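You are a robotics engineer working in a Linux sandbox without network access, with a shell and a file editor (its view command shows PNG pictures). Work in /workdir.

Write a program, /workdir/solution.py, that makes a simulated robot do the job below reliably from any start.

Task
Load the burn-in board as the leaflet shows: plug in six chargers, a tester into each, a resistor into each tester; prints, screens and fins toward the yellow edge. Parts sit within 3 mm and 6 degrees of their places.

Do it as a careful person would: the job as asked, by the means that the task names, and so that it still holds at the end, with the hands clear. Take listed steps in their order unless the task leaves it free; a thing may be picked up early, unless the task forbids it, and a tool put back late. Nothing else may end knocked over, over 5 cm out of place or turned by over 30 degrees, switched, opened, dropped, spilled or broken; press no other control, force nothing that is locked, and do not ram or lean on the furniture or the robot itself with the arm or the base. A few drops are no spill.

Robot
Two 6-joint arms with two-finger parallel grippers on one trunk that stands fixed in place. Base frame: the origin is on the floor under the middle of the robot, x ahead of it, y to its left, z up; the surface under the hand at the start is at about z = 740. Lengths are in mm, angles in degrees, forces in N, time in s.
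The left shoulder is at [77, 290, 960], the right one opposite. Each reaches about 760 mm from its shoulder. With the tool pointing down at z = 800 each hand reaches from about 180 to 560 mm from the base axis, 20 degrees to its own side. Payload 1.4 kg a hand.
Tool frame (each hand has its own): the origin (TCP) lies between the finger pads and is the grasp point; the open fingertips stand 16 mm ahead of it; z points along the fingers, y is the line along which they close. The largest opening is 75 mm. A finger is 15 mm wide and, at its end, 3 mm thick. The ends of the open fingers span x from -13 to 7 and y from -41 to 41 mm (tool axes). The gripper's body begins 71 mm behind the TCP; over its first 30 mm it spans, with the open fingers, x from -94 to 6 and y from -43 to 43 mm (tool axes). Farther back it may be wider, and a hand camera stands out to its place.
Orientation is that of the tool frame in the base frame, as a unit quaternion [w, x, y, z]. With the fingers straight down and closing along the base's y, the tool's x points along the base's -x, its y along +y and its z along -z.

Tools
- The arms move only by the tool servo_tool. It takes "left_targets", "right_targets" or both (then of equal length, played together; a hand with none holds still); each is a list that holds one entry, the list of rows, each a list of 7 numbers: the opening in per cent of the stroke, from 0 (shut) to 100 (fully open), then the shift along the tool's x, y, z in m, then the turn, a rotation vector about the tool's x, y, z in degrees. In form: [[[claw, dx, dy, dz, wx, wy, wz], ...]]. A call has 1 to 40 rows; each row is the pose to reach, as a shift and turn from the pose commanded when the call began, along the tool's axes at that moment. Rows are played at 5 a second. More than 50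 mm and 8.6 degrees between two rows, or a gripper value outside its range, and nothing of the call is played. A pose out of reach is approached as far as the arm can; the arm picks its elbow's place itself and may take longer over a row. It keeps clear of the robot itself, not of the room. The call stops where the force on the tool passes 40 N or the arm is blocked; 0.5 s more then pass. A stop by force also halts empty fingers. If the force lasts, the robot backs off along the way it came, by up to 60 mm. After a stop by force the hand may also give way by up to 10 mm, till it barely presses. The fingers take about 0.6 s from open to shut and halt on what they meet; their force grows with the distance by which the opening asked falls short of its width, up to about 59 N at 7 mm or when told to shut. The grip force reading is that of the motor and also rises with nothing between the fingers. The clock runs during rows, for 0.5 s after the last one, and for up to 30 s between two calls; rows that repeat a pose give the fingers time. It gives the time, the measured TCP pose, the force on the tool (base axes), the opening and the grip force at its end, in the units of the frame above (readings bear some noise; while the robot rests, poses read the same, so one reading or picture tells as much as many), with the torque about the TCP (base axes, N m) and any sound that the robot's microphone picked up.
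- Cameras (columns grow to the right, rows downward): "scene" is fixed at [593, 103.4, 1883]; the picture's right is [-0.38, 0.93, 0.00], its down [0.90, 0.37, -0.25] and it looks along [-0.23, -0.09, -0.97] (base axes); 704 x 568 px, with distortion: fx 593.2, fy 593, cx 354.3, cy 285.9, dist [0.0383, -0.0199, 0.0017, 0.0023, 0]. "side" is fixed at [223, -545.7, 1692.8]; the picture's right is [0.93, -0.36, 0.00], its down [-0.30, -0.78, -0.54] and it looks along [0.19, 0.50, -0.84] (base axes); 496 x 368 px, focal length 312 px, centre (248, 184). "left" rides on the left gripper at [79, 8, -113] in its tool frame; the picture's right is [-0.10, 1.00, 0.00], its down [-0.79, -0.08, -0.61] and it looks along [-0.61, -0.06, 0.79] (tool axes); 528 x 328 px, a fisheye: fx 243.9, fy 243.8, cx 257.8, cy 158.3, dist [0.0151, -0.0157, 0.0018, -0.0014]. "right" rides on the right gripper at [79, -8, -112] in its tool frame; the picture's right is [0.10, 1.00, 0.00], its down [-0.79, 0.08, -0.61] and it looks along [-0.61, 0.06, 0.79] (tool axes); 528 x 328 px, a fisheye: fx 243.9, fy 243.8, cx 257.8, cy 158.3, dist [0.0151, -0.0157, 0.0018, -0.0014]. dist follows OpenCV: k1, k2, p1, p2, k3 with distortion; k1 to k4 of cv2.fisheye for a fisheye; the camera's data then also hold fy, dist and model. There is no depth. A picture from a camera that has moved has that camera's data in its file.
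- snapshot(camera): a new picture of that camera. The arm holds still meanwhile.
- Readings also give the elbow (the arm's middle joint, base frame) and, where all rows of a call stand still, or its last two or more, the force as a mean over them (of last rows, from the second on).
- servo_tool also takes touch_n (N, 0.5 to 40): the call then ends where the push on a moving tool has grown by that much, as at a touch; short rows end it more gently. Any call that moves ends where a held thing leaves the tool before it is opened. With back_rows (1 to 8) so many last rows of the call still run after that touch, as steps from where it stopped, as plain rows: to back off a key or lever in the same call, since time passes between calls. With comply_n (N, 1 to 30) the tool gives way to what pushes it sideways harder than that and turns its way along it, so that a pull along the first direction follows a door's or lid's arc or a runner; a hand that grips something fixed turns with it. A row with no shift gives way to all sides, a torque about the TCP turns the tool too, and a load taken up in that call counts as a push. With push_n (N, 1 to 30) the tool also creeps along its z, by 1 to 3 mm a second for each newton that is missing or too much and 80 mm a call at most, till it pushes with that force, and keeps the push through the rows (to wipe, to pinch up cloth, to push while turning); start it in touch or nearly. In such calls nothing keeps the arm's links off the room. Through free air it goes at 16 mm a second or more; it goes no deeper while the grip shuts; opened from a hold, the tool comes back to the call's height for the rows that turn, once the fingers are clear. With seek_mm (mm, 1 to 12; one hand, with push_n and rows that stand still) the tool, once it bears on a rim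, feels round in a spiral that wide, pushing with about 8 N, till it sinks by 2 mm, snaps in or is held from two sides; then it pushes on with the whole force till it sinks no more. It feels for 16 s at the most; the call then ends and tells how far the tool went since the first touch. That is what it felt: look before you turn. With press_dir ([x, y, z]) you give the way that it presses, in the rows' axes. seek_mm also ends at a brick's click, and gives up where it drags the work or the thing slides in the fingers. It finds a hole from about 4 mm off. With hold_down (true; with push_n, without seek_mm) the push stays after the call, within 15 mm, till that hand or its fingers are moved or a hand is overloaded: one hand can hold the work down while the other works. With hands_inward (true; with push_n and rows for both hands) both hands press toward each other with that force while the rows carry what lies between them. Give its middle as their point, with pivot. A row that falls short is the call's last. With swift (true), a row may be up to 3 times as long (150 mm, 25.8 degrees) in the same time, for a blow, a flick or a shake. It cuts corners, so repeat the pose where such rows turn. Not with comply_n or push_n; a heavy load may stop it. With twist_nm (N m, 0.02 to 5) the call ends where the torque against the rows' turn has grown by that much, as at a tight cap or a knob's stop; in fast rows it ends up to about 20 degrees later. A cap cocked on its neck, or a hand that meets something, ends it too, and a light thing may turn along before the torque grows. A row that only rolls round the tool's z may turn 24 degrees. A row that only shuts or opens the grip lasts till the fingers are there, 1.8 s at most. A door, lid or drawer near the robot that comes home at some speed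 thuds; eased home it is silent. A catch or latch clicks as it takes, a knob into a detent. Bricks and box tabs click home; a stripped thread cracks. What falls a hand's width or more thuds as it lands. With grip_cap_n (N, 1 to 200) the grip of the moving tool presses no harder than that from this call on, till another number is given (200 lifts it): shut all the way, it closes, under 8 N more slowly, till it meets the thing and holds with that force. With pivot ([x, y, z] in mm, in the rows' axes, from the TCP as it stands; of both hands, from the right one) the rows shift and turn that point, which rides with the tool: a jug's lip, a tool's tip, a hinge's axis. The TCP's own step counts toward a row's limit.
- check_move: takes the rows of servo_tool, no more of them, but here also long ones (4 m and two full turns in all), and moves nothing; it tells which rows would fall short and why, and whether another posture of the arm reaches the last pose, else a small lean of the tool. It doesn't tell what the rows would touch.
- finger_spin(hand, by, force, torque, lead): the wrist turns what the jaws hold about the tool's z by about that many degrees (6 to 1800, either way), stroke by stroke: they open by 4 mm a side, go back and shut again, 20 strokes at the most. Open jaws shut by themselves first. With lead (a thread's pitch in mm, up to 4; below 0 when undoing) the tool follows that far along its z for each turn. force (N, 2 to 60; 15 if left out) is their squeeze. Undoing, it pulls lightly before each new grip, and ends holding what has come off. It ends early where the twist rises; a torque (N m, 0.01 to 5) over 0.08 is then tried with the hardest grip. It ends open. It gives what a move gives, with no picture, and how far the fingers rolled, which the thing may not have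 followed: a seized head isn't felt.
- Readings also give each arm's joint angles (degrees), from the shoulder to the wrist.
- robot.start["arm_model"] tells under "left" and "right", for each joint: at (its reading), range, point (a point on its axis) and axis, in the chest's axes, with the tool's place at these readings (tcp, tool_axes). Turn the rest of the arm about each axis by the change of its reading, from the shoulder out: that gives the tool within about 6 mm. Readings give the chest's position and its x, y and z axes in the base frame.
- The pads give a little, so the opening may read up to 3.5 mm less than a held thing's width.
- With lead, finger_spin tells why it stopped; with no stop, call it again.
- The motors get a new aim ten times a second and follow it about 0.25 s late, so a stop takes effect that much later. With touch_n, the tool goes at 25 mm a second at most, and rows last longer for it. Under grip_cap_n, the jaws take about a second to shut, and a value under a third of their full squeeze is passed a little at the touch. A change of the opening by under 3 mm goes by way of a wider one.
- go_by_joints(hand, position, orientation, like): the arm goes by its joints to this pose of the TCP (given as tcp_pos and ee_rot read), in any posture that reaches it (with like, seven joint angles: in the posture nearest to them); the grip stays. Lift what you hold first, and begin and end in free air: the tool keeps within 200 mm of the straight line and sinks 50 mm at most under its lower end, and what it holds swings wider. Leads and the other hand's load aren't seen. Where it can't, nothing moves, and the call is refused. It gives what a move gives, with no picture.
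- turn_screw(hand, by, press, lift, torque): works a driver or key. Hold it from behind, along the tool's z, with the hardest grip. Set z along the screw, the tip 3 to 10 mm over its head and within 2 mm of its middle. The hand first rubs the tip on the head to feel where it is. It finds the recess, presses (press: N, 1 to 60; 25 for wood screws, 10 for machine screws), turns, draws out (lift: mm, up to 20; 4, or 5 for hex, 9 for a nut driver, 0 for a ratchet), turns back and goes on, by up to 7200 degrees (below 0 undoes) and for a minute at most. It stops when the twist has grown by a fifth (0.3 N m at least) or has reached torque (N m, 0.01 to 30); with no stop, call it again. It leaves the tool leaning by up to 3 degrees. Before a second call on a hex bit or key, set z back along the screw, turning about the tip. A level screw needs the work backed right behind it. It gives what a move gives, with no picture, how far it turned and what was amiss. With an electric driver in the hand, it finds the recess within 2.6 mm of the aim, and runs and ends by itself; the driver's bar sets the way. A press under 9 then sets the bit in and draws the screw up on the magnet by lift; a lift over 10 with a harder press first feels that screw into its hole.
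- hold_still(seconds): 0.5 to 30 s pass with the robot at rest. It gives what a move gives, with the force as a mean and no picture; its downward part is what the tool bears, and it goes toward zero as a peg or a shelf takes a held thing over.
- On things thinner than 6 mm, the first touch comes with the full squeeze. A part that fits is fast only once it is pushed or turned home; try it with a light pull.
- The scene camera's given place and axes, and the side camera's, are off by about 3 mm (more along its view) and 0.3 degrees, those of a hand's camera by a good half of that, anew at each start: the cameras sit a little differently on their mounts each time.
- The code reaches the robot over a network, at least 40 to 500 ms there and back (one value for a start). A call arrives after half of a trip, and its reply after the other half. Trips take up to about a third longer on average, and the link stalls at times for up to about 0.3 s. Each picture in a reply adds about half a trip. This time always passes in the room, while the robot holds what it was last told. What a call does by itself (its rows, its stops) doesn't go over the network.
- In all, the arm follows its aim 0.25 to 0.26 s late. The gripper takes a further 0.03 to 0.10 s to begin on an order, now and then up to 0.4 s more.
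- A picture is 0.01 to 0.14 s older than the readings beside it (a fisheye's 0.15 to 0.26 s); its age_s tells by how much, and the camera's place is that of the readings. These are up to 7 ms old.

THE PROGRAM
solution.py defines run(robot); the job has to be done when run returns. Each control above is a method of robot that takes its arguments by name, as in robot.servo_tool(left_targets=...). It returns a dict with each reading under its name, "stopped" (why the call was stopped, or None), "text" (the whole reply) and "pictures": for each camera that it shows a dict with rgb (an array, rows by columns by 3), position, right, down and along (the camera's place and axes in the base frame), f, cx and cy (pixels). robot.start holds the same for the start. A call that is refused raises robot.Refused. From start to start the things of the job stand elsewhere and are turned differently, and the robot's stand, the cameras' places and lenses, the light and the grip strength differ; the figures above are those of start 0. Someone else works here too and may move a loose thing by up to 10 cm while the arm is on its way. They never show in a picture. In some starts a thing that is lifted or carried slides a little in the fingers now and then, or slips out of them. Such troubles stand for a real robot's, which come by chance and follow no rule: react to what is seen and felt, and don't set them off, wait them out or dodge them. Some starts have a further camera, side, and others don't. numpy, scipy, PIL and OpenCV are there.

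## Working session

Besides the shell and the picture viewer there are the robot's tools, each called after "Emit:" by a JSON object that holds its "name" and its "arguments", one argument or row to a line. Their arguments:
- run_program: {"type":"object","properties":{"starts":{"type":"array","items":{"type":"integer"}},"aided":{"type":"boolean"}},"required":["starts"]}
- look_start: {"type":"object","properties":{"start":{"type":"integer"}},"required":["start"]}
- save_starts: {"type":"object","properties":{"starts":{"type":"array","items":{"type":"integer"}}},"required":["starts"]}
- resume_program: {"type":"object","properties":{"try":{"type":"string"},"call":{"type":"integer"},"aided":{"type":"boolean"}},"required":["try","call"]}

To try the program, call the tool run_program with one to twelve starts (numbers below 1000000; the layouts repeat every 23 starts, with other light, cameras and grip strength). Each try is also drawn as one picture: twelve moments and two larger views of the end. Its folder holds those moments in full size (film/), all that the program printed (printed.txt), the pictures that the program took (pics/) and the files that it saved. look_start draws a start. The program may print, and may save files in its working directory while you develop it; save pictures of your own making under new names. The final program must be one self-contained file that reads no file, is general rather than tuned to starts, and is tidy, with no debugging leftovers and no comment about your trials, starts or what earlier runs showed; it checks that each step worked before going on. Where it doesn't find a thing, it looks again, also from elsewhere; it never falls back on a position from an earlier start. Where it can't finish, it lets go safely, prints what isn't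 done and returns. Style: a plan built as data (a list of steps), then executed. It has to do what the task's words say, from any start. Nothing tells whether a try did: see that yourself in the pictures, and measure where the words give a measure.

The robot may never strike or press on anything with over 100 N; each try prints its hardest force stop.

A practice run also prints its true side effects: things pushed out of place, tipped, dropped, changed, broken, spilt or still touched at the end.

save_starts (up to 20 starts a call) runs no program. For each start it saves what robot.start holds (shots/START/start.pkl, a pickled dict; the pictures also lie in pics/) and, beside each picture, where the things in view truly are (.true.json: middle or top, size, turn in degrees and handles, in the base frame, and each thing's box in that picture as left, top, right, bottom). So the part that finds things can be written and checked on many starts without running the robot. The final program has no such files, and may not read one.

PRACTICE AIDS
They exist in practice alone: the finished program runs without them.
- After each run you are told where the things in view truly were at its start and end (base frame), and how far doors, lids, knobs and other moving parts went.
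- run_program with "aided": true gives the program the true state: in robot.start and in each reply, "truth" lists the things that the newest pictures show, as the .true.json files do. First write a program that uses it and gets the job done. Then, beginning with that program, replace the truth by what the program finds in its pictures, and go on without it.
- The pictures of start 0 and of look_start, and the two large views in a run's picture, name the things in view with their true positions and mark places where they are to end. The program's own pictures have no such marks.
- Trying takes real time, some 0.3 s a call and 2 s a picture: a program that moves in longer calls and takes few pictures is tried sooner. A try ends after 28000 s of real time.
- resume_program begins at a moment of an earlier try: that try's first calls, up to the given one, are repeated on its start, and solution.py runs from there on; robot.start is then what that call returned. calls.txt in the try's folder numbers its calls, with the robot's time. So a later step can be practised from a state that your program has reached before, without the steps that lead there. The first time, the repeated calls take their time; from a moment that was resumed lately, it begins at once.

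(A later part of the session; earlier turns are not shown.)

```bash
cd /workdir; cat dev/vis.py dev/geo.py; cat tmp/G.txt
```

```text
from scipy.spatial import ConvexHull

TABLE_Z, TABLE_RGB = 740.0, (62, 90, 72)


class Solid:
    """A convex piece: its corners, its colour, and the edges that are looked for."""

    def __init__(self, corners, rgb, edges=()):
        corners = np.asarray(corners, float)
        self.planes = np.unique(ConvexHull(corners).equations.round(6), axis=0)
        self.centre = (corners.min(0) + corners.max(0)) / 2
        self.radius = np.linalg.norm(corners - self.centre, axis=1).max()
        self.corners, self.rgb, self.edges = corners, np.array(rgb, float), list(edges)


def prism(x, y, z0, z1, sx, sy, rgb, r=0.0, step=2.0, weight=1.0, channels=(1, 1, 1)):
    """An upright prism over a rectangle with corners of radius r; a thin one is a print."""
    ring = []
    for k, (a, b) in enumerate([(1, 1), (-1, 1), (-1, -1), (1, -1)]):
        for t in np.radians(90 * k + (np.linspace(0, 90, 4) if r else np.zeros(1))):
            ring.append([x + a * (sx / 2 - r) + r * np.cos(t), y + b * (sy / 2 - r) + r * np.sin(t), 0])
    ring, up = np.array(ring), np.array([0, 0, 1.0])
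    side = np.roll(ring, -1, 0) - ring
    out = unit(np.cross(side, up))
    edges = []
    for i, p in enumerate(ring):
        lines = [(p + z1 * up, side[i], out[i], up, False)]
        if z1 - z0 > 0.5:
            lines += [(p + z0 * up, side[i], out[i], -up, False),
                      (p + z0 * up, (z1 - z0) * up, out[i], out[i - 1], r > 0)]
        for a, d, n1, n2, smooth in lines:
            length = np.linalg.norm(d)
            if weight and length > 0.9 and (sx > 0.5 or a[0] < x):
                n = max(1, int(length / step + 0.4567))
                edges += [np.r_[a + d * (k + 0.5) / n, d / length, n1, n2, smooth, weight, channels] for k in range(n)]
    return Solid(np.vstack([ring + z0 * up, ring + z1 * up]), rgb, edges)


def unit(v):
    return v / np.maximum(np.linalg.norm(v, axis=-1, keepdims=True), 1e-9)


class Shape:
    def __init__(self, solids):
        self.solids = solids
        self.edges = np.array([e for s in solids for e in s.edges]).reshape(-1, 17)
        corners = np.vstack([s.corners for s in solids])
        self.centre, self.half = (corners.min(0) + corners.max(0)) / 2, np.ptp(corners, axis=0) / 2
        self.radius = np.linalg.norm(corners - self.centre, axis=1).max()


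def near_ball(ball, origin, dirs):
    to = ball.centre - origin
    gap = to @ to - ball.radius ** 2
    return np.flatnonzero(dirs @ to > (np.sqrt(gap) if gap > 0 else -np.inf))


def cast(items, dirs):
    """Follow rays from the camera among items (shape, pose in the camera): depth, colour, item."""
    depth, rgb, who = np.full(len(dirs), np.inf), np.tile(np.array(TABLE_RGB, float), (len(dirs), 1)), np.full(len(dirs), -1)
    for k, (shape, T) in enumerate(items):
        origin, local = -T[:3, 3] @ T[:3, :3], dirs @ T[:3, :3]
        some = near_ball(shape, origin, local)
        local = local[some]
        for solid in shape.solids if len(some) else ():
            sub = near_ball(solid, origin, local)
            if not len(sub):
                continue
            slope = local[sub] @ solid.planes[:, :3].T + 1e-12
            t = -(solid.planes[:, :3] @ origin + solid.planes[:, 3]) / slope
            entry = np.where(slope < 0, t, -np.inf)
            near, ids = entry.max(1), some[sub]
            hit = (near > 0) & (near < np.where(slope > 0, t, np.inf).min(1)) & (near < depth[ids])
            ids = ids[hit]
            depth[ids], who[ids] = near[hit], k
            rgb[ids] = solid.rgb * (0.72 + 0.28 * solid.planes[entry[hit].argmax(1), 2:3])
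    return depth, rgb, who


def skew(P):
    return np.cross(np.eye(3), P[..., None, :])


def twist(v):
    return pose(v[:3], rot(v[3:]))


def untwist(T):
    return np.r_[T[:3, 3], rotvec(T[:3, :3])]


def adjoint(T):
    R = T[:3, :3]
    return np.block([[R, np.radians(skew(T[:3, 3]) @ R)], [np.zeros((3, 3)), R]])


class Picture:
    """One camera picture with its lens."""

    def __init__(self, data):
        self.data, self.pose = data, cam_pose(data)
        rgb = np.asarray(data['rgb'], np.float32)
        mat = rgb[(rgb[..., 1] > 1.22 * rgb[..., 0]) & (rgb[..., 1] > 1.07 * rgb[..., 2]) & (rgb[..., 1] > 55)]
        gain = TABLE_RGB / np.median(mat, 0) if len(mat) > 2000 else 1
        self.rgb = np.ascontiguousarray(rgb * gain, np.float32)
        self.linear = (self.rgb / 255) ** GAMMA

    def project(self, P):
        return project(self.data, P)

    def rays(self, uv):
        return rays(self.data, uv)

    def inside(self, P, margin=3):
        uv, (h, w) = self.project(P), self.rgb.shape[:2]
        return ((uv > margin).all(-1) & (uv < [w - 1 - margin, h - 1 - margin]).all(-1)
                & (unit(P)[..., 2] > 0.54))

    def normals(self, P, D):
        uv = self.project(P)
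        along = self.project(P + 0.1 * D) - uv
        return uv, unit(along)[:, ::-1] * [1, -1], np.linalg.norm(along, axis=1) * 10

    def gradient(self, P, normal):
        """Pixels that points move along their normals for each mm in the camera's axes."""
        uv = self.project(P)
        return np.stack([((self.project(P + 0.01 * e) - uv) * normal).sum(1) * 100 for e in np.eye(3)], 1)


GAMMA = 1.7


def sample(image, uv):
    shape = uv.shape[:-1]
    flat = uv.reshape(shape[0], -1, 2).astype(np.float32)
    return cv2.remap(image, flat, None, cv2.INTER_LINEAR, borderMode=cv2.BORDER_REPLICATE).reshape(*shape, -1)


def hues(rgb):
    """Brightness and two colour differences, all as logarithms."""
    r, g, b = np.moveaxis(np.log(np.asarray(rgb, np.float32) + 25), -1, 0)
    return np.stack([(r + g + b) / 3, 2.5 * (r - g), 2 * ((r + g) / 2 - b)], -1)


def mismatch(seen, want):
    """How far hues are from the expected ones; a vivid colour is given more room, since gloss pales it."""
    vivid = (want[..., 1:] ** 2).sum(-1, keepdims=True)
    return ((seen - want) ** 2 / (1 + vivid * [4, 1.5, 1.5])).sum(-1)


def visible_edges(pic, items, wanted, masks=()):
    """The edge points of the wanted items that should show, and the colours on their two sides."""
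    rows = []
    for k in wanted:
        shape, T = items[k]
        e = shape.edges
        view = -T[:3, 3] @ T[:3, :3] - e[:, :3]
        a, b = (e[:, 6:9] * view).sum(1) > 0, (e[:, 9:12] * view).sum(1) > 0
        ids = np.flatnonzero(np.where(e[:, 12] > 0, a != b, a | b))
        e = e[ids]
        rows.append(np.c_[np.full(len(e), k), e[:, :6], e[:, 13], apply(T, e[:, :3]), e[:, 3:6] @ T[:3, :3].T, ids, e[:, 14:]])
    e = np.vstack(rows)
    e = e[pic.inside(e[:, 8:11])]
    if not len(e):
        return None
    uv, normal, scale = pic.normals(e[:, 8:11], e[:, 11:14])
    probes = uv[:, None] + normal[:, None] * np.array([-1.6, -0.25, 0.25, 1.6])[:, None]
    depth, rgb, who = cast(items, pic.rays(probes))
    depth, rgb, who = depth.reshape(-1, 4), rgb.reshape(-1, 4, 3), who.reshape(-1, 4)
    distance = np.linalg.norm(e[:, 8:11], axis=1)[:, None]
    own = who == e[:, :1]
    seen = (own & (abs(depth - distance) < 0.015 * distance))[:, 1:3].any(1)
    seen &= (own | (depth > distance - 12)).all(1) & ~np.isin(who, masks).any(1)
    contrast = np.linalg.norm(rgb[:, 2] - rgb[:, 1], axis=1)
    clutter = np.linalg.norm(rgb[:, [0, 3]] - rgb[:, [1, 2]], axis=2).max(1)
    keep = seen & (contrast > 30)
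    weight = e[:, 7] * np.where(clutter > 0.3 * contrast, 0.3, 1) * np.minimum(scale, 1) ** 0.5
    tint = np.linalg.norm(hues(rgb[:, 2]) - hues(rgb[:, 1]), axis=1)
    return dict(item=e[keep, 0].astype(int), point=e[keep, 1:4], tangent=e[keep, 4:7], weight=weight[keep],
                sure=((who[:, 1:3] >= 0).all(1) & (tint > 0.45))[keep],
                sides=rgb[keep, 1:3], id=e[keep, 14].astype(int), channels=e[keep, 15:])


def match_edges(pic, uv, normal, sides, channels, reach):
    """Look along each normal for the step between the expected colours: its offset and its worth."""
    t = np.arange(-reach - 2, reach + 2.01, 0.5)
    line = uv[:, None] + normal[:, None] * t[:, None]
    along = (normal[:, ::-1] * [0.7, -0.7])[:, None]
    profile = sum(sample(pic.linear, line + k * along) for k in (-1, 0, 1)) / 3
    shown = 255 * profile ** (1 / GAMMA)
    step = unit((sides[:, 1] - sides[:, 0]) * channels)
    value = np.einsum('ntc,nc->nt', profile, step)
    rise = (value[:, 5:-1] + value[:, 4:-2] - value[:, 2:-4] - value[:, 1:-5]) + 0.5 * (value[:, 6:] - value[:, :-6])
    left, mid, right = rise[:, :-2], rise[:, 1:-1], rise[:, 2:]
    height = np.einsum('ntc,nc->nt', shown[:, 7:-1] - shown[:, 1:-7], step)
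    seen, want = hues(shown), hues(sides)
    off = (((seen[:, :-8] - want[:, :1]) ** 2 + (seen[:, 8:] - want[:, 1:]) ** 2) * [0.7, 1, 1]).sum(2)
    worth = np.clip(height / 45, 0, None) ** 0.5 * np.exp(-off / 1.2) * (mid >= left) * (mid > right) * (height > 7)
    best = (worth * np.exp(-0.5 * (t[4:-4] / reach) ** 2)).argmax(1)
    i = np.arange(len(uv)), best
    shift = 0.25 * (left[i] - right[i]) / np.minimum(left[i] - 2 * mid[i] + right[i], -1e-9)
    return t[4:-4][best] + np.clip(shift, -0.5, 0.5), np.minimum(height[i] / 45, 1) * (worth[i] > 0.08)


def fit_edges(pic, items, wanted, place, spread, masks=(), reaches=(6, 3, 1.5), start=None):
    """Fit parameters, with a prior of the given spread about zero, so that edges meet the picture's.

    place(x) gives for each wanted item its pose in the camera and that pose's own twist per parameter.
    """
    x = np.zeros(len(spread)) if start is None else start.copy()
    items, prior = list(items), np.diag(1 / np.asarray(spread, float) ** 2)
    for reach in reaches:
        for k, (T, _) in zip(wanted, place(x)):
            items[k] = items[k][0], T
        e = visible_edges(pic, items, wanted, masks)
        if e is None or len(e['item']) < 10:
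            return None
        groups = [np.flatnonzero(e['item'] == k) for k in wanted]
        P, D, J = np.zeros_like(e['point']), np.zeros_like(e['point']), np.zeros((len(e['item']), len(x)))
        for turn in range(6):
            placed = place(x)
            for g, (T, _) in zip(groups, placed):
                P[g], D[g] = apply(T, e['point'][g]), e['tangent'][g] @ T[:3, :3].T
            if turn % 3 == 0:
                uv, normal, _ = pic.normals(P, D)
                offset, worth = match_edges(pic, uv, normal, e['sides'], e['channels'], reach)
                found = uv + normal * offset[:, None]
            miss = ((found - pic.project(P)) * normal).sum(1)
            slope = pic.gradient(P, normal)
            for g, (T, M) in zip(groups, placed):
                a = slope[g] @ T[:3, :3]
                J[g] = np.c_[a, np.radians(np.cross(e['point'][g], a))] @ M
            scale = reach * (0.45 if turn < 2 else 0.25)
            w = (e['weight'] * worth / (0.3 + 0.7 * scale)) ** 2 / (1 + (miss / scale) ** 2)
            H = (J.T * w) @ J + prior
            dx = np.linalg.solve(H, (J.T * w) @ miss - prior @ x)
            x, miss = x + dx, miss - J @ dx
    good = (worth > 0) & (abs(miss) < 0.8)
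    votes = np.where(e['sure'], 1, 0.25)
    return dict(x=x, cov=inv(H), good=np.array([(good * votes)[g].sum() for g in groups]), count=np.array([votes[g].sum() for g in groups]),
                e=e, miss=miss, worth=worth, found=found, normal=normal, J=J, w=w, P=P, slope=slope, H=H)


def fit_colours(pic, items, wanted, masks, frame, spread, rounds=8, tries=400):
    """The twist of the wanted items, in the given frame, by which their colours best meet the picture's."""
    h, w = pic.rgb.shape[:2]
    grid = np.stack(np.meshgrid(np.arange(1, w, 3), np.arange(1, h, 3)), -1)
    dirs = pic.rays(grid)
    hidden = cast([items[k] for k in masks], dirs)[2] >= 0
    free = cv2.resize((~hidden & (dirs[:, 2] > 0.52)).reshape(grid.shape[:2]).astype(np.float32), (w, h))
    free[[0, -1]] = free[:, [0, -1]] = 0
    depth, rgb, who = cast([items[k] for k in wanted], dirs)
    on = np.flatnonzero((who >= 0) & (dirs[:, 2] > 0.52))
    if len(on) < 60:
        return np.eye(4)
    rng = np.random.default_rng(0)
    kinds, kind = np.unique(rgb[on].round(-1), axis=0, return_inverse=True)
    chance = np.bincount(kind.ravel())[kind.ravel()] ** -0.5
    on = rng.choice(on, 350, p=chance / chance.sum())
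    P, want = apply(inv(frame), dirs[on] * depth[on, None]), hues(rgb[on])
    seen, spread = hues(pic.rgb), np.asarray(spread, float)
    guesses = np.vstack([np.zeros(6), rng.normal(size=(4 * tries, 6)) * spread])
    for blur in np.geomspace(4, 1, rounds):
        image = np.dstack([cv2.GaussianBlur(seen, (0, 0), blur), free])
        moved = apply(frame, P @ rot(-guesses[:, 3:]) + guesses[:, None, :3])
        got = sample(image, pic.project(moved))
        gap = got[..., :3] - want
        gap[..., 0] -= np.clip((gap[..., 0] * got[..., 3]).mean(1, keepdims=True), -0.3, 0.3)
        cost = (got[..., 3] * (np.minimum((gap ** 2).sum(2), 0.5) - 0.22)).mean(1) + 0.001 * ((guesses / spread) ** 2).sum(1)
        elite = guesses[np.argsort(cost)[:20]]
        a, b, c = rng.integers(20, size=(3, tries))
        guesses = np.vstack([elite, elite[a // 2] + 0.5 * (elite[b] - elite[c]) + 0.02 * spread * rng.normal(size=(tries, 6))])
    return twist(elite[0])


def find_on_table(pic, items):
    """Where on the table a group of items (shape, pose in the group) stands, and how badly it matches."""
    cell, to_camera = 4.0, inv(pic.pose)

    def plane(xs, ys):
        return apply(to_camera, np.stack(np.meshgrid(xs, ys, [TABLE_Z + 35], indexing='ij'), -1)[:, :, 0])

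    xs, ys = np.arange(240, 860, cell), np.arange(-680, 680, cell)
    seen, shown = hues(sample(pic.rgb, pic.project(plane(xs, ys)))), pic.inside(plane(xs, ys))
    n = int(items[0][0].radius / cell) + 6
    patch, costs = cell * np.arange(-n, n + 1), {}
    x, y, yaw = 520, 0, 0
    for turns in (range(-72, 73, 6), range(-4, 5)):
        found = []
        for turn in turns:
            T = to_camera @ pose([x, y, TABLE_Z], rot([0, 0, yaw + turn]))
            _, rgb, who = cast([(shape, T @ local) for shape, local in items], unit(plane(x + patch, y + patch)).reshape(-1, 3))
            near = cv2.dilate((who >= 0).reshape(len(patch), -1).astype(np.uint8), np.ones((5, 5), np.uint8))
            rgb = (rgb / 8).round().reshape(*near.shape, 3) * 8
            total = weight = 0
            for colour in np.unique(rgb[near > 0], axis=0):
                if tuple(colour) not in costs:
                    gap = mismatch(seen, hues(colour))
                    costs[tuple(colour)] = np.where(shown, np.minimum(gap / 0.35, 1), 0.8).astype(np.float32)
                kernel = (near * (rgb == colour).all(2)).astype(np.float32)
                total = total + cv2.filter2D(costs[tuple(colour)], -1, kernel) / kernel.sum() ** 0.5
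                weight += kernel.sum() ** 0.5
            i, j = np.unravel_index(total.argmin(), total.shape)
            found.append((total[i, j] / weight, xs[i], ys[j], yaw + turn))
        cost, x, y, yaw = min(found)
    return pose([x, y, TABLE_Z], rot([0, 0, yaw])), cost
G = dict(sh=37.3, sw=75.5, sl=429.3, pl=55.8, yz1=10.2, yz0=0.1, hole=6.4, ch=51.2, cw=45.9, cd=26.0, cr=4.8, bw=36.2,
    bz0=37.4, bz1=45.5, slw=12.7, sld=5.1, th=44.2, tw=22.9, td=13.0, scw=17.8, scz0=4.9, scz1=32.6, siw=15.1,
    siz0=6.2, siz1=31.0, rimw=15.0, rimd=7.7, tpw=12.1, tpd=4.4, rh=43.6, rpz0=6.1, rpx=4.5, rpw=30.0, gx=-2.2,
    gd=11.1, gw=21.8, gz0=7.4, gz1=41.4, fw=17.7, fd=10.5, cth=24.8, ctw=194.5, ctd=103.5, rah=15.2, raw=295.4,
    rad=39.9, rth=14.8, rtw=155.5, rtd=95.3, pin=19.0, pind=3.8, usb=8.0, usr=9.0, usw=12.0, rsw=13.4, rsd=5.8, csw=25.0, csd=6.0,
    zcb=37.3, zct=24.8, ztb=89.1, ztt=15.2, zrb=133.5, zrt=15.2, zrr=14.8)
def shapes(G):
    g = type('g', (), G)
    ys = 175 - 70 * np.arange(6)
    S = {}
    S['board'] = Shape([prism(0, 0, 0, g.sh, g.sw, g.sl, (44, 51, 58), step=8, weight=0.7),
                 prism(-g.sw/2 - 0.05, 0, g.yz0, g.yz1, 0.1, g.sl, (100, 85, 14), step=6)]
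                + [prism(0, y, g.sh, g.sh + 0.05, g.pl, g.pl, (150, 153, 147), r=3, step=4) for y in ys]
                + [prism(0, y + d, g.sh, g.sh + 0.1, g.hole, g.hole, (25, 25, 25), r=g.hole/2-0.01) for y in ys for d in (-9.5, 9.5)])
    S['charger'] = Shape([prism(0, 0, 0, g.ch, g.cd, g.cw, (170, 175, 176), r=g.cr),
                 prism(-g.cd/2 - 0.05, 0, g.bz0, g.bz1, 0.1, g.bw, (125, 160, 50), step=1.5),
                 prism(0, 0, g.ch, g.ch + 0.05, g.sld, g.slw, (60, 60, 60))]
                + [prism(0, d, -g.pin, 0, g.pind, g.pind, (45, 50, 50), r=g.pind/2-0.01, weight=0.7) for d in (-9.5, 9.5)])
    S['tester'] = Shape([prism(0, 0, 0, g.th, g.td, g.tw, (36, 39, 42)),
                 prism(-g.td/2 - 0.05, 0, g.scz0, g.scz1, 0.1, g.scw, (50, 100, 140), step=1.5, channels=(-5, 0, 1)),
                 prism(-g.td/2 - 0.1, 0, g.siz0, g.siz1, 0.1, g.siw, (125, 165, 185), step=1.5, channels=(1, 0, -0.15)),
                 prism(0, 0, g.th, g.th + 0.05, g.rimd, g.rimw, (110, 115, 115), step=1.5),
                 prism(0, 0, g.th, g.th + 0.1, g.tpd, g.tpw, (8, 8, 8), step=1.5),
                 prism(0, 0, -g.usb, 0, 4.5, g.usw, (85, 105, 90), weight=0.7)])
    S['resistor'] = Shape([prism(g.gx, 0, g.gz0, g.gz1, g.gd, g.gw, (95, 80, 24), step=1.5),
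                 prism(g.rpx, 0, g.rpz0, g.rh, 1.6, g.rpw, (10, 34, 18), step=1.5),
                 prism(0, 0, 0, g.gz0, g.fd, g.fw, (18, 19, 20), step=1.5),
                 prism(0, 0, -g.usr, 0, 4.5, g.usw, (85, 105, 90), weight=0.7)])
    S['chargers'] = Shape([prism(0, 0, 0, g.cth, g.ctd, g.ctw, (32, 54, 84), step=4)]
                + [prism(x, y, g.cth, g.cth + 0.05, g.csd, g.csw, (12, 24, 40)) for x, y in SLOTS['chargers']])
    S['testers'] = Shape([prism(0, 0, 0, g.rah, g.rad, g.raw, (135, 136, 118), step=4)]
                + [prism(x, y, g.rah, g.rah + 0.05, g.rsd, g.rsw, (52, 52, 42), step=1.5) for x, y in SLOTS['testers']])
    S['resistors'] = Shape([prism(0, 0, 0, g.rth, g.rtd, g.rtw, (36, 37, 38), step=4)])
    return S
SEAT_KEY = {('charger', 'board'): 'zcb', ('charger', 'chargers'): 'zct', ('tester', 'board'): 'ztb', ('tester', 'testers'): 'ztt',
            ('resistor', 'board'): 'zrb', ('resistor', 'testers'): 'zrt', ('resistor', 'resistors'): 'zrr'}
SLOTS = {'board': [(0, 175 - 70 * k) for k in range(6)],
         'chargers': [(x, y) for x in (-31, 31) for y in (68, 0, -68)],
         'testers': [(0, 125 - 50 * k) for k in range(6)],
         'resistors': [(x, y) for x in (-29, 29) for y in (55, 0, -55)]}
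def gripper(width):
    """The fingers and the rail that they ride on, in the tool's frame."""
    grey = (42, 43, 43)
    pieces = [([(4, 0, 17), (-4, 0, 16.3), (-8.6, 0, 11), (-24.5, 0, -11), (8, 0, -11), (6, 2.7, 15), (6, 8.2, -11)],
               [(1, 0), (2, 3), (5, 6)]),
              ([(-24.5, 0, -11), (8, 0, -11), (6, 8.2, -11), (6, 29, -58), (-62, 0, -68), (12, 0, -68), (-62, 20, -68)], [])]
    solids = [Solid([(x, y, z) for x in (-60, 10) for y in (-45, 45) for z in (-60, -90)], grey)]
    for side in (-1, 1):
        for corners, lines in pieces:
            c = (np.array(corners, float) + [0, width / 2, 0]) * [1, side, 1]
            edges = [np.r_[c[a] + t * (c[b] - c[a]), unit(c[b] - c[a]), 1, 0, 0, 1, 0, 0, 0, 1, 1, 1, 1]
                     for a, b in lines for t in np.linspace(0.1, 0.9, int(np.linalg.norm(c[b] - c[a]) / 1.5))]
            solids.append(Solid(c, grey, edges))
    return Shape(solids)
G = dict(sh=37.1, sw=75.4, sl=429.5, pl=55.9, yz1=10.0, yz0=-0.1, hole=6.2, ch=51.4, cw=45.9, cd=26.1, cr=4.7, bw=36.0, bz0=37.7, bz1=45.8, slw=12.6, sld=5.1, th=44.1, tw=23.2, td=12.8, scw=18.0, scz0=4.8, scz1=32.7, siw=15.2, siz0=6.4, siz1=31.0, rimw=15.1, rimd=8.1, tpw=12.2, tpd=3.7, rh=43.7, rpz0=6.1, rpx=4.3, rpw=29.9, gx=-2.1, gd=11.6, gw=21.4, gz0=7.6, gz1=41.4, fw=17.8, fd=10.8, cth=24.3, ctw=195.8, ctd=103.2, rah=13.7, raw=295.9, rad=39.8, rth=14.7, rtw=155.7, rtd=94.9, pin=18.5, pind=3.8, usb=8.1, usr=9.0, usw=12.1, rsw=13.6, rsd=5.9, csw=25.8, csd=6.3, zcb=37.4, zct=24.9, ztb=89.0, ztt=13.7, zrb=134.1, zrt=14.2, zrr=14.9)
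```

```bash
cd /workdir; cat dev/arm.py
```

```text
class Trouble(Exception):
    """A step cannot go on as planned."""


class Lost(Trouble):
    """A station is not where it was."""


def share(fit):
    return fit['good'].sum() / max(fit['count'].sum(), 20) if fit else 0


SAG = np.array([0, -0.2, -0.2, 0, 0, 0])


class Kind:
    def __init__(self, **kw): self.__dict__.update(kw)


KINDS = {'charger': Kind(tray='chargers', width=46, height=G['ch'], plug=19.5, opening=59, hold=(-3, 0, 37)),
         'tester': Kind(tray='testers', width=23, height=G['th'], plug=9.5, opening=41, hold=(-3, 0, 27)),
         'resistor': Kind(tray='resistors', width=30, height=G['rh'], plug=9.5, opening=46, hold=(1.5, 0, 27))}
TOPS = {'board': G['sh'], 'chargers': G['cth'], 'testers': G['rah'], 'resistors': G['rth']}
SHAPES = shapes(G)
PLAY = np.array([0.4, 0.4, 0.1, 0.7, 1.0, 2.0])
CREEP, SLIDE = np.array([0.4, 0.2, 0.4, 0.5, 1.0, 0.5]), np.array([5, 0.5, 5, 1, 10, 2.0])


class Part:
    def __init__(self, kind, station, slot):
        self.kind, self.spec = kind, KINDS[kind]
        self.stand(station, slot)

    def stand(self, station, slot):
        self.station, self.slot, self.play, self.spread, self.home = station, slot, np.zeros(6), PLAY, False
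        self.seat = seat(self.kind, station, slot)

    @property
    def pose(self):
        return self.seat @ twist(self.play)


def seat(kind, station, slot):
    return pose([*SLOTS[station][slot], G[SEAT_KEY[kind, station]]])


class World:
    def __init__(self):
        self.stations = {}
        self.parts = [Part(kind, spec.tray, slot) for kind, spec in KINDS.items() for slot in range(6)]

    def on(self, station):
        return [part for part in self.parts if part.station == station]

    def items(self, station, T=np.eye(4)):
        return [(SHAPES[station], T)] + [(SHAPES[part.kind], T @ part.pose) for part in self.on(station)]


class Calibration:
    """Learns from the hand's pictures how the arm's true pose differs from its readings (a Kalman filter)."""

    JOINTS, LOCAL, TOOL = slice(0, 42), slice(42, 48), slice(48, 54)
    STATIONS = {name: slice(54 + 6 * k, 60 + 6 * k) for k, name in enumerate(SLOTS)}
    LOCAL_SPREAD, STATION_SPREAD = np.array([0.3, 0.3, 0.4, 0.5, 0.5, 0.5]), np.array([6, 6, 0.5, 0.05, 0.05, 1.5])

    def __init__(self, hand):
        self.hand, self.middle = hand, np.array([-15 * SIDE[hand], 35, 0, 25, 0, 0])
        joints = np.outer([1.5, 3, 5, 5, 4, 6], [1] + [0.12] * 6).ravel()
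        self.cov = np.diag(np.r_[joints, self.LOCAL_SPREAD, 2, 2, 2, 1, 1, 1, np.tile(self.STATION_SPREAD, 4)] ** 2)
        self.x, self.last = np.zeros(len(self.cov)), self.middle

    def terms(self, q):
        return np.r_[1, (q - self.middle) / 30]

    def memory(self, q):
        return np.exp(-np.linalg.norm(q - self.last) / 40)

    def offsets(self, q):
        return self.x[self.JOINTS].reshape(6, 7) @ self.terms(q) + self.memory(q) * self.x[self.LOCAL]

    def tool(self, q):
        return fk(self.hand, q + self.offsets(q)) @ twist(self.x[self.TOOL])

    def joints(self, T):
        q = true = ik(self.hand, T @ inv(twist(self.x[self.TOOL])))
        for _ in range(0 if true is None else 4):
            q = true - self.offsets(q)
        return q

    def shift(self, station):
        return twist(self.x[self.STATIONS[station]])

    def forget(self, station):
        k = self.STATIONS[station]
        self.x[k] = self.cov[k] = self.cov[:, k] = 0
        self.cov[k, k] = np.diag(self.STATION_SPREAD ** 2)

    def slopes(self, q, station, frame):
        T, J = fk(self.hand, q + self.offsets(q), True)
        J = np.vstack([np.radians(T[:3, :3].T @ J[:3]), T[:3, :3].T @ J[3:]])
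        H = np.zeros((6, len(self.x)))
        H[:, self.JOINTS], H[:, self.LOCAL], H[:, self.TOOL] = np.kron(J, self.terms(q)), J, np.eye(6)
        H[:, self.STATIONS[station]] = -adjoint(inv(self.tool(q)) @ frame)
        return H

    def doubt(self, q, station, frame):
        H = self.slopes(q, station, frame)
        return np.sqrt(np.diag(H @ self.cov @ H.T))

    def arrive(self, q, station):
        if station != 'board':
            k = self.STATIONS[station]
            self.cov[k, k] += np.diag(self.STATION_SPREAD ** 2) / 100
        keep = np.ones(len(self.x))
        keep[self.LOCAL] = kept = self.memory(q)
        self.x, self.cov, self.last = keep * self.x, np.outer(keep, keep) * self.cov, q
        self.cov[self.LOCAL, self.LOCAL] += np.diag(self.LOCAL_SPREAD ** 2) * (1.3 - kept ** 2)

    def learn(self, q, station, frame, seen):
        H = self.slopes(q, station, frame)
        news, noise = untwist(inv(self.tool(q)) @ frame @ seen), np.diag([0.01] * 3 + [0.005] * 3)
        surprise = news @ inv(H @ self.cov @ H.T + noise) @ news
        if surprise > 40:
            TRACE('surprise', round(surprise))
            k = self.STATIONS[station]
            self.cov[k, k] += np.diag([30, 30, 0, 0, 0, 15]) ** 2 * (station != 'board')
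        gain = self.cov @ H.T @ inv(H @ self.cov @ H.T + noise)
        self.x = self.x + gain @ news
        self.cov = self.cov - gain @ H @ self.cov
        self.cov = (self.cov + self.cov.T) / 2


def between(A, B, step, turn):
    """Poses along the straight way from A to B, the last being B."""
    v = untwist(inv(A) @ B)
    n = int(max(1, np.ceil(np.linalg.norm(v[:3]) / step), np.ceil(np.linalg.norm(v[3:]) / turn)))
    return [A @ twist(v * k / n) for k in range(1, n + 1)]


def up(height):
    return pose([0, 0, height])


class Arm:
    STIFFNESS = np.array([80, 80, 80, 18, 18, 18])

    def __init__(self, robot, hand, world):
        self.robot, self.hand, self.world = robot, hand, world
        self.reply, self.opening, self.other = robot.start, 75.0, None
        self.aim, self.aim_known = self.motors, False
        self.mount = inv(read_pose(robot.start, hand)) @ cam_pose(robot.start['pictures'][hand])
        self.calibration = Calibration(hand)
        self.breakaway = np.full((2, 2), 2.0)
        self.held = self.grip = self.load = None

    @property
    def motors(self):
        q = ik(self.hand, read_pose(self.reply, self.hand))
        return read_q(self.reply, self.hand) if q is None else q

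    @property
    def q(self):
        """The links' angles: the motors', less the play and the give of the gears."""
        q = self.motors
        lead = self.aim - q
        return q - [0.13 * np.tanh(lead[0] / 0.1) + 0.12 * lead[0], 0.07 * lead[1], 0, 0, 0, 0]

    @property
    def slack(self):
        """The aim at which no joint is strained and the base joint rests against one side of its play."""
        q = self.q
        return q + np.eye(6)[0] * np.copysign(0.42, self.aim[0] - q[0])

    @property
    def width(self):
        return self.reply[self.hand + '_grip_width']

    @property
    def force(self):
        return np.array(self.reply[self.hand + '_ft_force'])

    @property
    def tool(self):
        return self.calibration.tool(self.q)

    def frame(self, station):
        return self.world.stations[station] @ self.calibration.shift(station)

    def jump(self, q):
        T = fk(self.hand, q)
        x, y, z, w = Rot.from_matrix(T[:3, :3]).as_quat().tolist()
        self.reply = self.robot.go_by_joints(hand=self.hand, position=T[:3, 3].tolist(), orientation=[w, x, y, z])
        self.aim, self.aim_known = q, True

    def play(self, aims, **options):
        """Play joint aims as rows; tell whether all were played."""
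        path = [fk(self.hand, self.aim)]
        for q in aims:
            path += between(path[-1], fk(self.hand, q), 45, 7.5)
        for first in range(1, len(path), 40):
            rows = [[self.opening / 0.75, *(untwist(inv(path[first - 1]) @ T) / [1000, 1000, 1000, 1, 1, 1]).tolist()] for T in path[first:first + 40]]
            self.reply = self.robot.servo_tool(**{self.hand + '_targets': [rows]}, **options)
            if self.reply['stopped'] or 'out of reach' in self.reply['text']:
                TRACE('STOP', self.reply['stopped'] or self.reply['text'])
                for arm in (self, self.other):
                    arm.reply = self.reply
                    arm.aim, arm.aim_known = arm.motors, False
                return False
        self.aim = aims[-1]
        return True

    def friction(self, q):
        return np.array([0.6, 0.6 + 0.025 * max(q[1], 0), 1.0, 1.3, 1.2, 0.7])

    def move(self, *goals, step=35, **options):
        T, last, aims = self.tool, self.q, []
        lean = np.sign(self.aim[0] - last[0])
        for goal in goals:
            way = between(T, goal, step, 5)
            for T in way:
                q = self.calibration.joints(T)
                if q is None:
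                    raise Trouble('a pose is out of reach')
                sense = np.clip((q - last) * len(way) / 0.3, -1, 1)
                lean = np.sign(sense[0]) if abs(sense[0]) > 0.3 else lean
                sense[0] = lean * max(abs(sense[0]), 0.7)
                aims.append(q + SAG + self.friction(q) * sense)
                last = q
        return self.play(aims + aims[-1:], **options)

    def levers(self, point):
        """How far a point of the tool goes for a degree of each joint."""
        J = fk(self.hand, self.q + self.calibration.offsets(self.q), True)[1]
        return np.radians(J[:3] + np.cross(J[3:].T, self.tool[:3, :3] @ point).T)

    def nudge(self, point, target, way, tolerance):
        """Pulse the wrist until a point of the tool lies on the line through the target along the given way."""
        flat = np.c_[np.eye(2), -np.asarray(way)[:2] / way[2]]
        for _ in range(8):
            miss = flat @ (target - apply(self.tool, point))
            if np.linalg.norm(miss) < tolerance:
                break
            levers = flat @ self.levers(point)[:, 3:5]
            wanted = np.clip(inv(levers) @ miss, -2, 2)
            wanted *= abs(wanted) * np.linalg.norm(levers, axis=0) > 0.6 * tolerance
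            case = [0, 1], (wanted > 0).astype(int)
            pulse = np.sign(wanted) * self.breakaway[case] + 1.1 * wanted + 0.5 * np.tanh(wanted / 0.6)
            slack = self.slack
            self.play([slack + np.r_[0, 0, 0, turn, 0] for turn in (pulse, wanted, wanted)])
            got = inv(levers) @ (miss - flat @ (target - apply(self.tool, point)))
            TRACE('pulse', self, wanted, pulse, got)
            short = (wanted - got) * np.sign(wanted)
            self.breakaway[case] = np.clip(self.breakaway[case] + 0.4 * short / (abs(wanted) + abs(got) + 0.1), 1.2, 3.2)

    def press(self, force, sink=0.0):
        """Lower the shoulder by about so many mm, then bear down with about that force."""
        q = self.slack
        lever = self.levers(self.load[:3, 3])[2]
        lowered = np.eye(6)[1] * (self.friction(q)[1] - sink / lever[1]) * (sink > 0)
        bearing = np.degrees(np.degrees(-lever) * force / 1000 / self.STIFFNESS)
        steps = [lowered * k for k in (0.7, 0.85, 1, 1.1) if sink] + [lowered + bearing * k for k in (0.6, 0.85, 1, 1)]
        self.play([q + step for step in steps])
        return 'snap' in str(self.reply.get('heard'))

    def relax(self):
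        self.play([self.slack])

    def fingers(self, opening):
        self.opening = opening
        self.play([self.slack] * 4)

    def picture(self):
        return Picture(self.robot.snapshot(camera=self.hand)['pictures'][self.hand])

    def find_fingers(self):
        def place(x):
            T = inv(self.mount @ twist(x))
            return [(T, -adjoint(inv(T)))]

        fit = fit_edges(self.picture(), [(gripper(self.width), inv(self.mount))], [0], place, [1.5, 1.5, 2.5, 0.2, 0.2, 0.2], (), (6, 4, 2))
        TRACE('fingers', fit and (fit['x'].round(1), fit['good'], fit['count']))
        if fit and fit['good'][0] > 0.5 * fit['count'][0]:
            self.mount = self.mount @ twist(fit['x'])
            return True
        return False

    def scene(self, station, tool):
        """All that the camera may see with the tool at this pose in the station: the gripper, its load, the station, the rest."""
        items = [(gripper(self.width), inv(self.mount))]
        if self.held:
            items.append((SHAPES[self.held.kind], inv(self.mount) @ self.load))
        T = inv(tool @ self.mount)
        items += self.world.items(station, T)
        for other in self.world.stations:
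            if other != station:
                items += self.world.items(other, T @ inv(self.frame(station)) @ self.frame(other))
        return items

    def fit(self, pic, station, tool):
        """Fit the tool's pose in a station: first with its parts as last seen, then with each part free in its seat."""
        parts, first = self.world.on(station), 2 if self.held else 1
        plays = np.ravel([part.play for part in parts])

        def place(x):
            blocks = (x if len(x) > 6 else np.r_[x, plays]).reshape(-1, 6)
            T, placed = inv(tool @ twist(blocks[0])), []
            for k, local in enumerate([np.eye(4)] + [part.seat @ twist(b) for part, b in zip(parts, blocks[1:])]):
                M = np.eye(6, len(x), 6 * k)
                M[:, :6] = -adjoint(inv(T @ local))
                placed.append((inv(self.mount) @ T @ local, M))
            return placed

        items, wanted, spread = self.scene(station, tool), range(first, first + 1 + len(parts)), [8, 8, 8, 3, 3, 3]
        rigid = fit_edges(pic, items, wanted, place, spread, range(first), (6, 3))
        spread = np.concatenate([spread] + [part.spread for part in parts])
        return rigid and fit_edges(pic, items, wanted, place, spread, range(first), (2.5, 1.5), np.r_[rigid['x'], plays])

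    def fit_load(self, pic, items, grip, spread, reaches):
        def place(x):
            return [(inv(self.mount) @ twist(x) @ grip, adjoint(inv(grip)))]

        return fit_edges(pic, items, [1], place, spread, [0], reaches)

    def track_load(self, pic, items):
        """Find the held part anew, since it may have slid in the fingers."""
        fit = self.fit_load(pic, items, self.grip, CREEP, (1.5, 1.5))
        if share(fit) < 0.7 or (abs(fit['x']) > 1.5 * CREEP).any():
            for grip in (self.load, fit_colours(pic, items, [1], [0], inv(self.mount), SLIDE) @ self.load):
                slid = self.fit_load(pic, items, grip, SLIDE, (3, 2, 1.5))
                TRACE('slid?', round(share(fit), 2), round(share(slid), 2), slid and untwist(twist(slid['x']) @ grip @ inv(self.grip)))
                if share(slid) > share(fit) + 0.05:
                    self.grip = twist(slid['x']) @ grip
                    fit = dict(slid, x=np.zeros(6))
        TRACE('load', fit)
        if share(fit) < 0.35:
            raise Trouble(f'the {self.held.kind} does not show between the fingers')
        self.load = twist(fit['x']) @ self.grip

    def look(self, station):
        """Take a picture, learn from it where the tool and its load are in the station, and return the parts that don't show."""
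        if self.held and self.width < self.held.spec.width - 6:
            raise Trouble(f'the {self.held.kind} slipped out')
        pic, q, frame = self.picture(), self.q, self.frame(station)
        self.calibration.arrive(q, station)
        doubt = self.calibration.doubt(q, station, frame)
        parts, first, best = self.world.on(station), 2 if self.held else 1, None
        for widen in (0, 1, 3, 6)[int(doubt.max() > 5):]:
            tool = inv(frame) @ self.tool
            for spread in [(min(doubt[:3].max(), 10) + 2 * widen, min(doubt[3:].max(), 4) + widen / 2), (3, 1.5)] if widen else ():
                tool = tool @ inv(fit_colours(pic, self.scene(station, tool), range(first, first + 1 + len(parts)), range(first), inv(self.mount), np.repeat(spread, 3)))
            fit = self.fit(pic, station, tool)
            TRACE('look', self, pic, station, tool, fit, widen, share(fit))
            if share(fit) > max(share(best), 0.55):
                best, seen = fit, tool @ twist(fit['x'][:6])
                missing = [part for part, good, count in zip(parts, fit['good'][1:], fit['count'][1:]) if count > 25 and good < 0.3 * count]
                if share(fit) > 0.72 and (widen or not missing):
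                    break
        if not best:
            raise Lost(station)
        self.calibration.learn(q, station, frame, seen)
        for part, play in zip(parts, best['x'][6:].reshape(-1, 6)):
            if part not in missing:
                part.play = play
        if self.held:
            self.track_load(pic, self.scene(station, seen))
        return missing
```

```bash
cd /workdir; cat dev/job.py dev/exp.py dev/full.py
```

```text
def grasp(kind, pitch):
    """The tool's pose in a part's frame: pitched forward, the fingers on its two sides."""
    return pose(KINDS[kind].hold, rot([0, -pitch, 0]) @ DOWN)


def outline(opening):
    """Points on the fingers, the gripper's body and the camera, in the tool's frame."""
    w = opening / 2
    lines = [((2, w + 3, 15), (6, w + 8, -11)), ((6, w + 8, -11), (8, w + 29, -58)), ((8, w + 29, -58), (-60, w + 22, -68)),
             ((2, w, 15), (-62, w, -68)), ((8, w + 29, -68), (10, 0, -68)), ((8, 45, -70), (8, 45, -100)), ((8, 0, -125), (90, 0, -125)),
             ((89, 20, -105), (89, 0, -105)), ((89, 20, -105), (105, 20, -126)), ((-94, 45, -71), (8, 45, -71))]
    points = np.vstack([np.linspace(a, b, 8) for a, b in lines])
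    return np.vstack([points, points * [1, -1, 1]])


def clearance(points, items):
    gap = points[:, 2].min() - TABLE_Z
    for shape, T in items:
        outside = abs(apply(inv(T), points) - shape.centre) - shape.half
        gap = min(gap, (np.linalg.norm(outside.clip(0), axis=1) + outside.max(1).clip(None, 0)).min())
    return gap


class Job:
    def __init__(self, robot):
        self.robot, self.world = robot, World()
        self.arms = left, right = [Arm(robot, hand, self.world) for hand in SIDE]
        left.other, right.other = right, left

    def rest(self, arm):
        return pose([270, 450 * SIDE[arm.hand], 980], rot([0, -15, 0]) @ DOWN)

    def survey(self, names):
        pic = Picture(self.robot.snapshot(camera='scene')['pictures']['scene'])
        for name in names:
            self.world.stations[name], cost = find_on_table(pic, self.world.items(name))
            TRACE('found', name, untwist(self.world.stations[name])[[0, 1, 5]], cost)
            for arm in self.arms:
                arm.calibration.forget(name)

    def prepare(self):
        for arm in self.arms:
            arm.jump(ik(arm.hand, self.rest(arm)))
            arm.find_fingers()
        self.survey(SLOTS)

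    def calibrate(self, arm):
        """Look at the nearest tray and along the board, so that the arm's errors are known before it touches anything."""
        stations = self.world.stations
        tray = max(stations, key=lambda name: stations[name][1, 3] * SIDE[arm.hand])
        for station, along, back, pitch in ((tray, 0, 60, 20), (tray, 0, 40, 40), ('board', 150, 70, 30), ('board', 70, 40, 42)):
            T = stations[station] @ pose([0, along * SIDE[arm.hand], 140], rot([0, -pitch, 0]) @ DOWN)
            self.travel(arm, pose([*(-back * unit((T[:3, 3] - shoulder(arm.hand))[:2])), 0]) @ T)
            arm.look(station)

    def strain(self, arm, part, T, pitch):
        """How awkward it is to hold the part at this pose with this pitch: 0 is easy, over 1 is too much."""
        tool, worst = T @ grasp(part.kind, pitch), 0
        for height in (0, 40):
            q = arm.calibration.joints(up(height) @ tool)
            if q is None:
                return 9
            elbow = q[2] + min(arm.calibration.offsets(q)[2], 0)
            worst = max(worst, ((-25 - elbow) / 35) ** 3, 1.3 - np.minimum(q - QLO, QHI - q).min() / 20)
        others = [(SHAPES[name], arm.frame(name)) for name in self.world.stations]
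        frames = dict(zip(self.world.stations, [frame for _, frame in others]))
        others += [(SHAPES[p.kind], frames[p.station] @ p.seat) for p in self.world.parts if p.station and p is not part]
        points = outline(part.spec.opening)
        return max(worst, 1.1 - clearance(apply(tool, points[points[:, 2] < -30]), others) / 15)

    def strains(self, arm, part, station, slot):
        T = arm.frame(station) @ seat(part.kind, station, slot)
        return np.array([self.strain(arm, part, T, pitch) for pitch in PITCHES]) + ((PITCHES - 30) / 40) ** 2

    def route(self, kind, socket):
        """The easiest next carry toward a socket: straight there, or to a free seat from which the other arm takes over."""
        goal, known, routes = ('board', socket), {}, []

        def leg(arm, *places):
            for place in places:
                if (arm, place) not in known:
                    known[arm, place] = self.strains(arm, part, *place)
            costs = np.max([known[arm, place] for place in places], 0)
            return costs.min(), PITCHES[costs.argmin()]

        waiting = [part for part in self.world.parts if part.kind == kind and not part.home]
        waiting = [part for part in waiting if part.station != part.spec.tray] or waiting
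        front = min(part.seat[0, 3] for part in waiting)
        waiting = [part for part in waiting if part.seat[0, 3] == front]
        waiting = [part for part in waiting if kind == 'tester' and part.slot == socket] or waiting
        shelf = 'board' if kind == 'charger' else 'testers'
        for part in waiting:
            source = part.station, part.slot
            for arm in self.arms:
                routes.append((*leg(arm, source, goal), arm, part, goal))
                if routes[-1][0] > 0.6 and leg(arm, source)[0] < 3:
                    for slot in set(range(6)) - {p.slot for p in self.world.on(shelf)}:
                        cost, pitch = leg(arm, source, (shelf, slot))
                        cost = max(cost, leg(arm.other, (shelf, slot), goal)[0])
                        routes.append((max(cost + 0.1, 0.6 + 0.1 * cost), pitch, arm, part, (shelf, slot)))
        return min(routes, key=lambda route: route[0])

    def gate(self, arm, T):
        """The pose at travelling height from which a working pose is approached."""
        tallest = max(TABLE_Z + part.seat[2, 3] + part.spec.height for part in self.world.parts if part.station)
        below = arm.held.spec.hold[2] + arm.held.spec.plug if arm.held else 25
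        rise = max(tallest + below + 30 - T[2, 3], 0)
        return pose([*(-0.5 * rise * unit(T[:2, 2])), rise]) @ T

    def travel(self, arm, goal):
        self.park(arm.other)
        self.fly(arm, goal)

    def fly(self, arm, goal):
        arm.move(self.gate(arm, arm.tool), goal)
        if not arm.aim_known:
            arm.jump(arm.aim)

    def park(self, arm):
        if np.linalg.norm((arm.tool - self.rest(arm))[:3, 3]) > 70:
            self.fly(arm, self.rest(arm))

    def pick(self, arm, part, pitch):
        station = part.station

        def goal(height=0):
            return up(height) @ arm.frame(station) @ part.pose @ grasp(part.kind, pitch)

        def miss():
            return untwist(inv(arm.frame(station) @ part.pose @ pose(part.spec.hold)) @ arm.tool @ inv(grasp(part.kind, pitch)) @ pose(part.spec.hold))

        arm.opening = part.spec.opening
        self.travel(arm, self.gate(arm, goal(60)))
        if arm.look(station):
            raise Lost(station)
        arm.move(goal(38))
        if arm.look(station):
            raise Lost(station)
        TRACE('at', arm, 'above', miss())
        arm.nudge(np.zeros(3), goal()[:3, 3], [0, 0, 1], 3.5)
        arm.move(goal(), step=12)
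        arm.look(station)
        TRACE('at', arm, 'down', miss())
        if abs(miss()[2]) > 3.5:
            arm.move(goal())
        arm.nudge(np.zeros(3), goal()[:3, 3], [0, 0, 1], 1.2)
        arm.fingers(0)
        arm.look(station)
        TRACE('at', arm, 'shut', miss())
        if not -5 < arm.width - part.spec.width < 2:
            raise Trouble(f'the fingers did not shut on the {part.kind}')
        arm.grip = arm.load = inv(arm.tool) @ arm.frame(station) @ part.pose
        arm.held, part.station = part, None
        arm.move(up(part.spec.plug + 25) @ arm.tool, step=9)

    def plug(self, arm, station, slot, home):
        part = arm.held
        tip = np.array([0, 0, -part.spec.plug])

        def goal():
            below = [p for p in self.world.on(station) if p.slot == slot]
            return arm.frame(station) @ (below[-1].pose @ up(below[-1].spec.height) if below else seat(part.kind, station, slot))

        def hover(gap):
            way = arm.levers(apply(arm.load, tip))[:, 1]
            return pose(way * gap / way[2]) @ goal() @ up(part.spec.plug) @ inv(arm.load)

        def miss():
            return untwist(inv(goal()) @ arm.tool @ arm.load @ pose(tip))

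        self.travel(arm, self.gate(arm, up(35) @ hover(0)))
        arm.look(station)
        arm.move(up(16) @ hover(6))
        arm.look(station)
        for aim in (0, 0, 0.8, -0.8, 0, 1.5, -1.5, 0):
            for _ in range(5):
                off = miss()
                if not 1.5 < off[2] < 11 or np.linalg.norm(off[:2]) > 8 or abs(off[3:]).max() > 2.5:
                    arm.move(*[up(10) @ hover(6)] * int(off[2] < 11), hover(6), step=5)
                    TRACE('at', arm, 'near', miss())
                way = arm.levers(apply(arm.load, tip))[:, 1]
                target = apply(goal(), [aim, 0, 0])
                arm.nudge(apply(arm.load, tip), target, way, 0.45)
                arm.look(station)
                gap = apply(arm.tool @ arm.load, tip) - apply(goal(), [aim, 0, 0])
                TRACE('at', arm, 'hover', np.r_[(gap - way * gap[2] / way[2])[:2], miss()[2:]])
                if np.linalg.norm(gap - way * gap[2] / way[2]) < 0.7:
                    break
            snapped = arm.press(5, max(gap[2], 0) + 2)
            arm.look(station)
            TRACE('at', arm, 'landed', miss())
            if miss()[2] < -1.5 and np.linalg.norm(miss()[:2]) < 2:
                break
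            arm.move(up(14) @ arm.tool, step=6)
        else:
            raise Trouble(f'the {part.kind} does not enter')
        for force in (14, 21, 25, 28) if home else ():
            if snapped:
                break
            snapped = arm.press(force)
            TRACE('at', arm, f'press {force}', miss())
        arm.relax()
        arm.look(station)
        TRACE('at', arm, 'seated', miss() - np.r_[tip, 0, 0, 0])
        proud = miss()[2] + part.spec.plug
        arm.fingers(part.spec.opening - 2)
        part.stand(station, slot)
        arm.held, part.home = None, home
        part.play[2], part.spread = proud, PLAY + [0, 0, 10, 0, 0, 0]
        arm.move(up(42) @ arm.tool, step=12)
        arm.look(station)
        TRACE('play', part.play)
        if part.play[2] > 1.5:
            part.seat = part.seat @ up(part.play[2])
        part.play[2], part.spread = 0, PLAY

    def load(self, kind, socket):
        for attempt in range(5):
            cost, pitch, arm, part, place = self.route(kind, socket)
            TRACE('route', round(cost, 2), pitch, arm.hand, part.station, part.slot, place)
            try:
                self.pick(arm, part, pitch)
            except Lost:
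                TRACE('LOST')
                self.park(arm)
                self.survey([part.station])
                continue
            self.plug(arm, *place, place == ('board', socket))
            if part.home:
                return
        raise Trouble('too many attempts')


PLAN = ([('charger', socket) for socket in (5, 4, 3, 2, 1, 0)] + [('tester', socket) for socket in range(6)]
        + [('resistor', socket) for socket in range(6)])
PITCHES = np.arange(18, 64, 3)

import copy, time
np.set_printoptions(suppress=True,linewidth=220,precision=2)
LOG=[]; LOOKS=[]; QUIET=[0]
class Spy:
    def __init__(s, robot): s.r=robot; s.start=robot.start; s.Refused=robot.Refused; s.n=0
    def __getattr__(s, name):
        def f(**kw):
            r=getattr(s.r,name)(**kw); s.n+=1
            LOG.append((s.n,name,kw,{k:v for k,v in r.items() if k!='pictures'})); return r
        return f
def freeze(a):
    d={k:v for k,v in a.__dict__.items() if k not in('robot','world','calibration','held','other')}
    d['reply']={k:v for k,v in a.reply.items() if k!='pictures'}
    return copy.deepcopy(dict(d=d,cal=a.calibration.__dict__,held=a.world.parts.index(a.held) if a.held else None,stations=a.world.stations,
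        parts=[{k:v for k,v in p.__dict__.items() if k!='spec'} for p in a.world.parts]))
def thaw(s,robot=None,world=None):
    a=Arm.__new__(Arm); s=copy.deepcopy(s); a.__dict__.update(s['d']); a.robot=robot
    a.calibration=Calibration(a.hand); a.calibration.__dict__.update(s['cal'])
    a.world=world or World(); a.world.stations=s['stations']
    for p,d in zip(a.world.parts,s['parts']): p.__dict__.update(d)
    a.held=None if s['held'] is None else a.world.parts[s['held']]
    return a
def TRACE(what,*a):
    if what=='look':
        arm,pic,station,tool,fit,widen,share=a
        LOOKS.append(dict(n=arm.robot.n,state=freeze(arm),pic=dict(pic.data,rgb=cv2.imencode('.png',np.asarray(pic.data['rgb'],np.uint8))[1]),station=station,tool=tool,x=fit and fit['x'],share=share))
        if not QUIET[0] or share<.6: print(f'  #{arm.robot.n} look',arm.hand[0],station,'w',widen,'share %.2f'%share,fit and untwist(inv(inv(arm.frame(station))@arm.tool)@tool@twist(fit['x'][:6])).round(1),fit and (fit['good']/np.maximum(fit['count'],1)).round(1))
    elif what=='load':
        if not QUIET[0]: print('    load %.2f'%globals()['share'](a[0]),a[0] and a[0]['x'].round(1))
    elif what=='pulse': print('    pulse',a[0].hand[0],*a[1:])
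    elif what=='at': print(f'#{a[0].robot.n}',a[1],np.round(a[2],1),'F',a[0].force,'w',a[0].width,a[0].reply.get('heard',''))
    elif what=='step': checkpoint('s%d'%a[0].robot.n,a[0].arms,job={k:v for k,v in a[0].__dict__.items() if k not in('robot','arms','world')}); print('STEP',*a[1:])
    else: print(what,*a)
def checkpoint(name,arms,**extra):
    pickle.dump(dict(arms=[freeze(a) for a in arms],extra=extra),open(name+'.ck','wb')); print('CHECKPOINT',name,'call',arms[0].robot.n)
def restore(path,robot):
    d=pickle.load(open('/workdir/runs/'+path+'.ck','rb')); w=World(); arms=[thaw(s,robot,w) for s in d['arms']]
    job=Job.__new__(Job); job.robot,job.world,job.arms=robot,w,arms; arms[0].other,arms[1].other=arms[::-1]
    job.__dict__.update(d['extra'].get('job',{}))
    return job
def run(robot):
    try: main(Spy(robot))
    finally: pickle.dump((LOG,LOOKS), open('log.pkl','wb'))
def down(x,y,z,yaw=0,pitch=0): return pose([x,y,z], rot([0,0,yaw])@rot([0,-pitch,0])@DOWN)
def work(job,steps):
    t0=time.time()
    for k,s in enumerate(steps):
        job.todo=steps[k:]; TRACE('step',job,s,round(time.time()-t0),round(time.process_time())); job.load(*s)
    for a in job.arms: job.park(a)
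    print('ALL DONE',round(time.time()-t0),' '*2500)
def picture(l):
    d=l['pic']; return Picture(d if np.ndim(d['rgb'])==3 else dict(d,rgb=cv2.imdecode(d['rgb'],1)))
def main(robot):
    job=Job(robot); job.prepare()
    for a in job.arms[::-1]: job.calibrate(a)
    work(job,PLAN)
```

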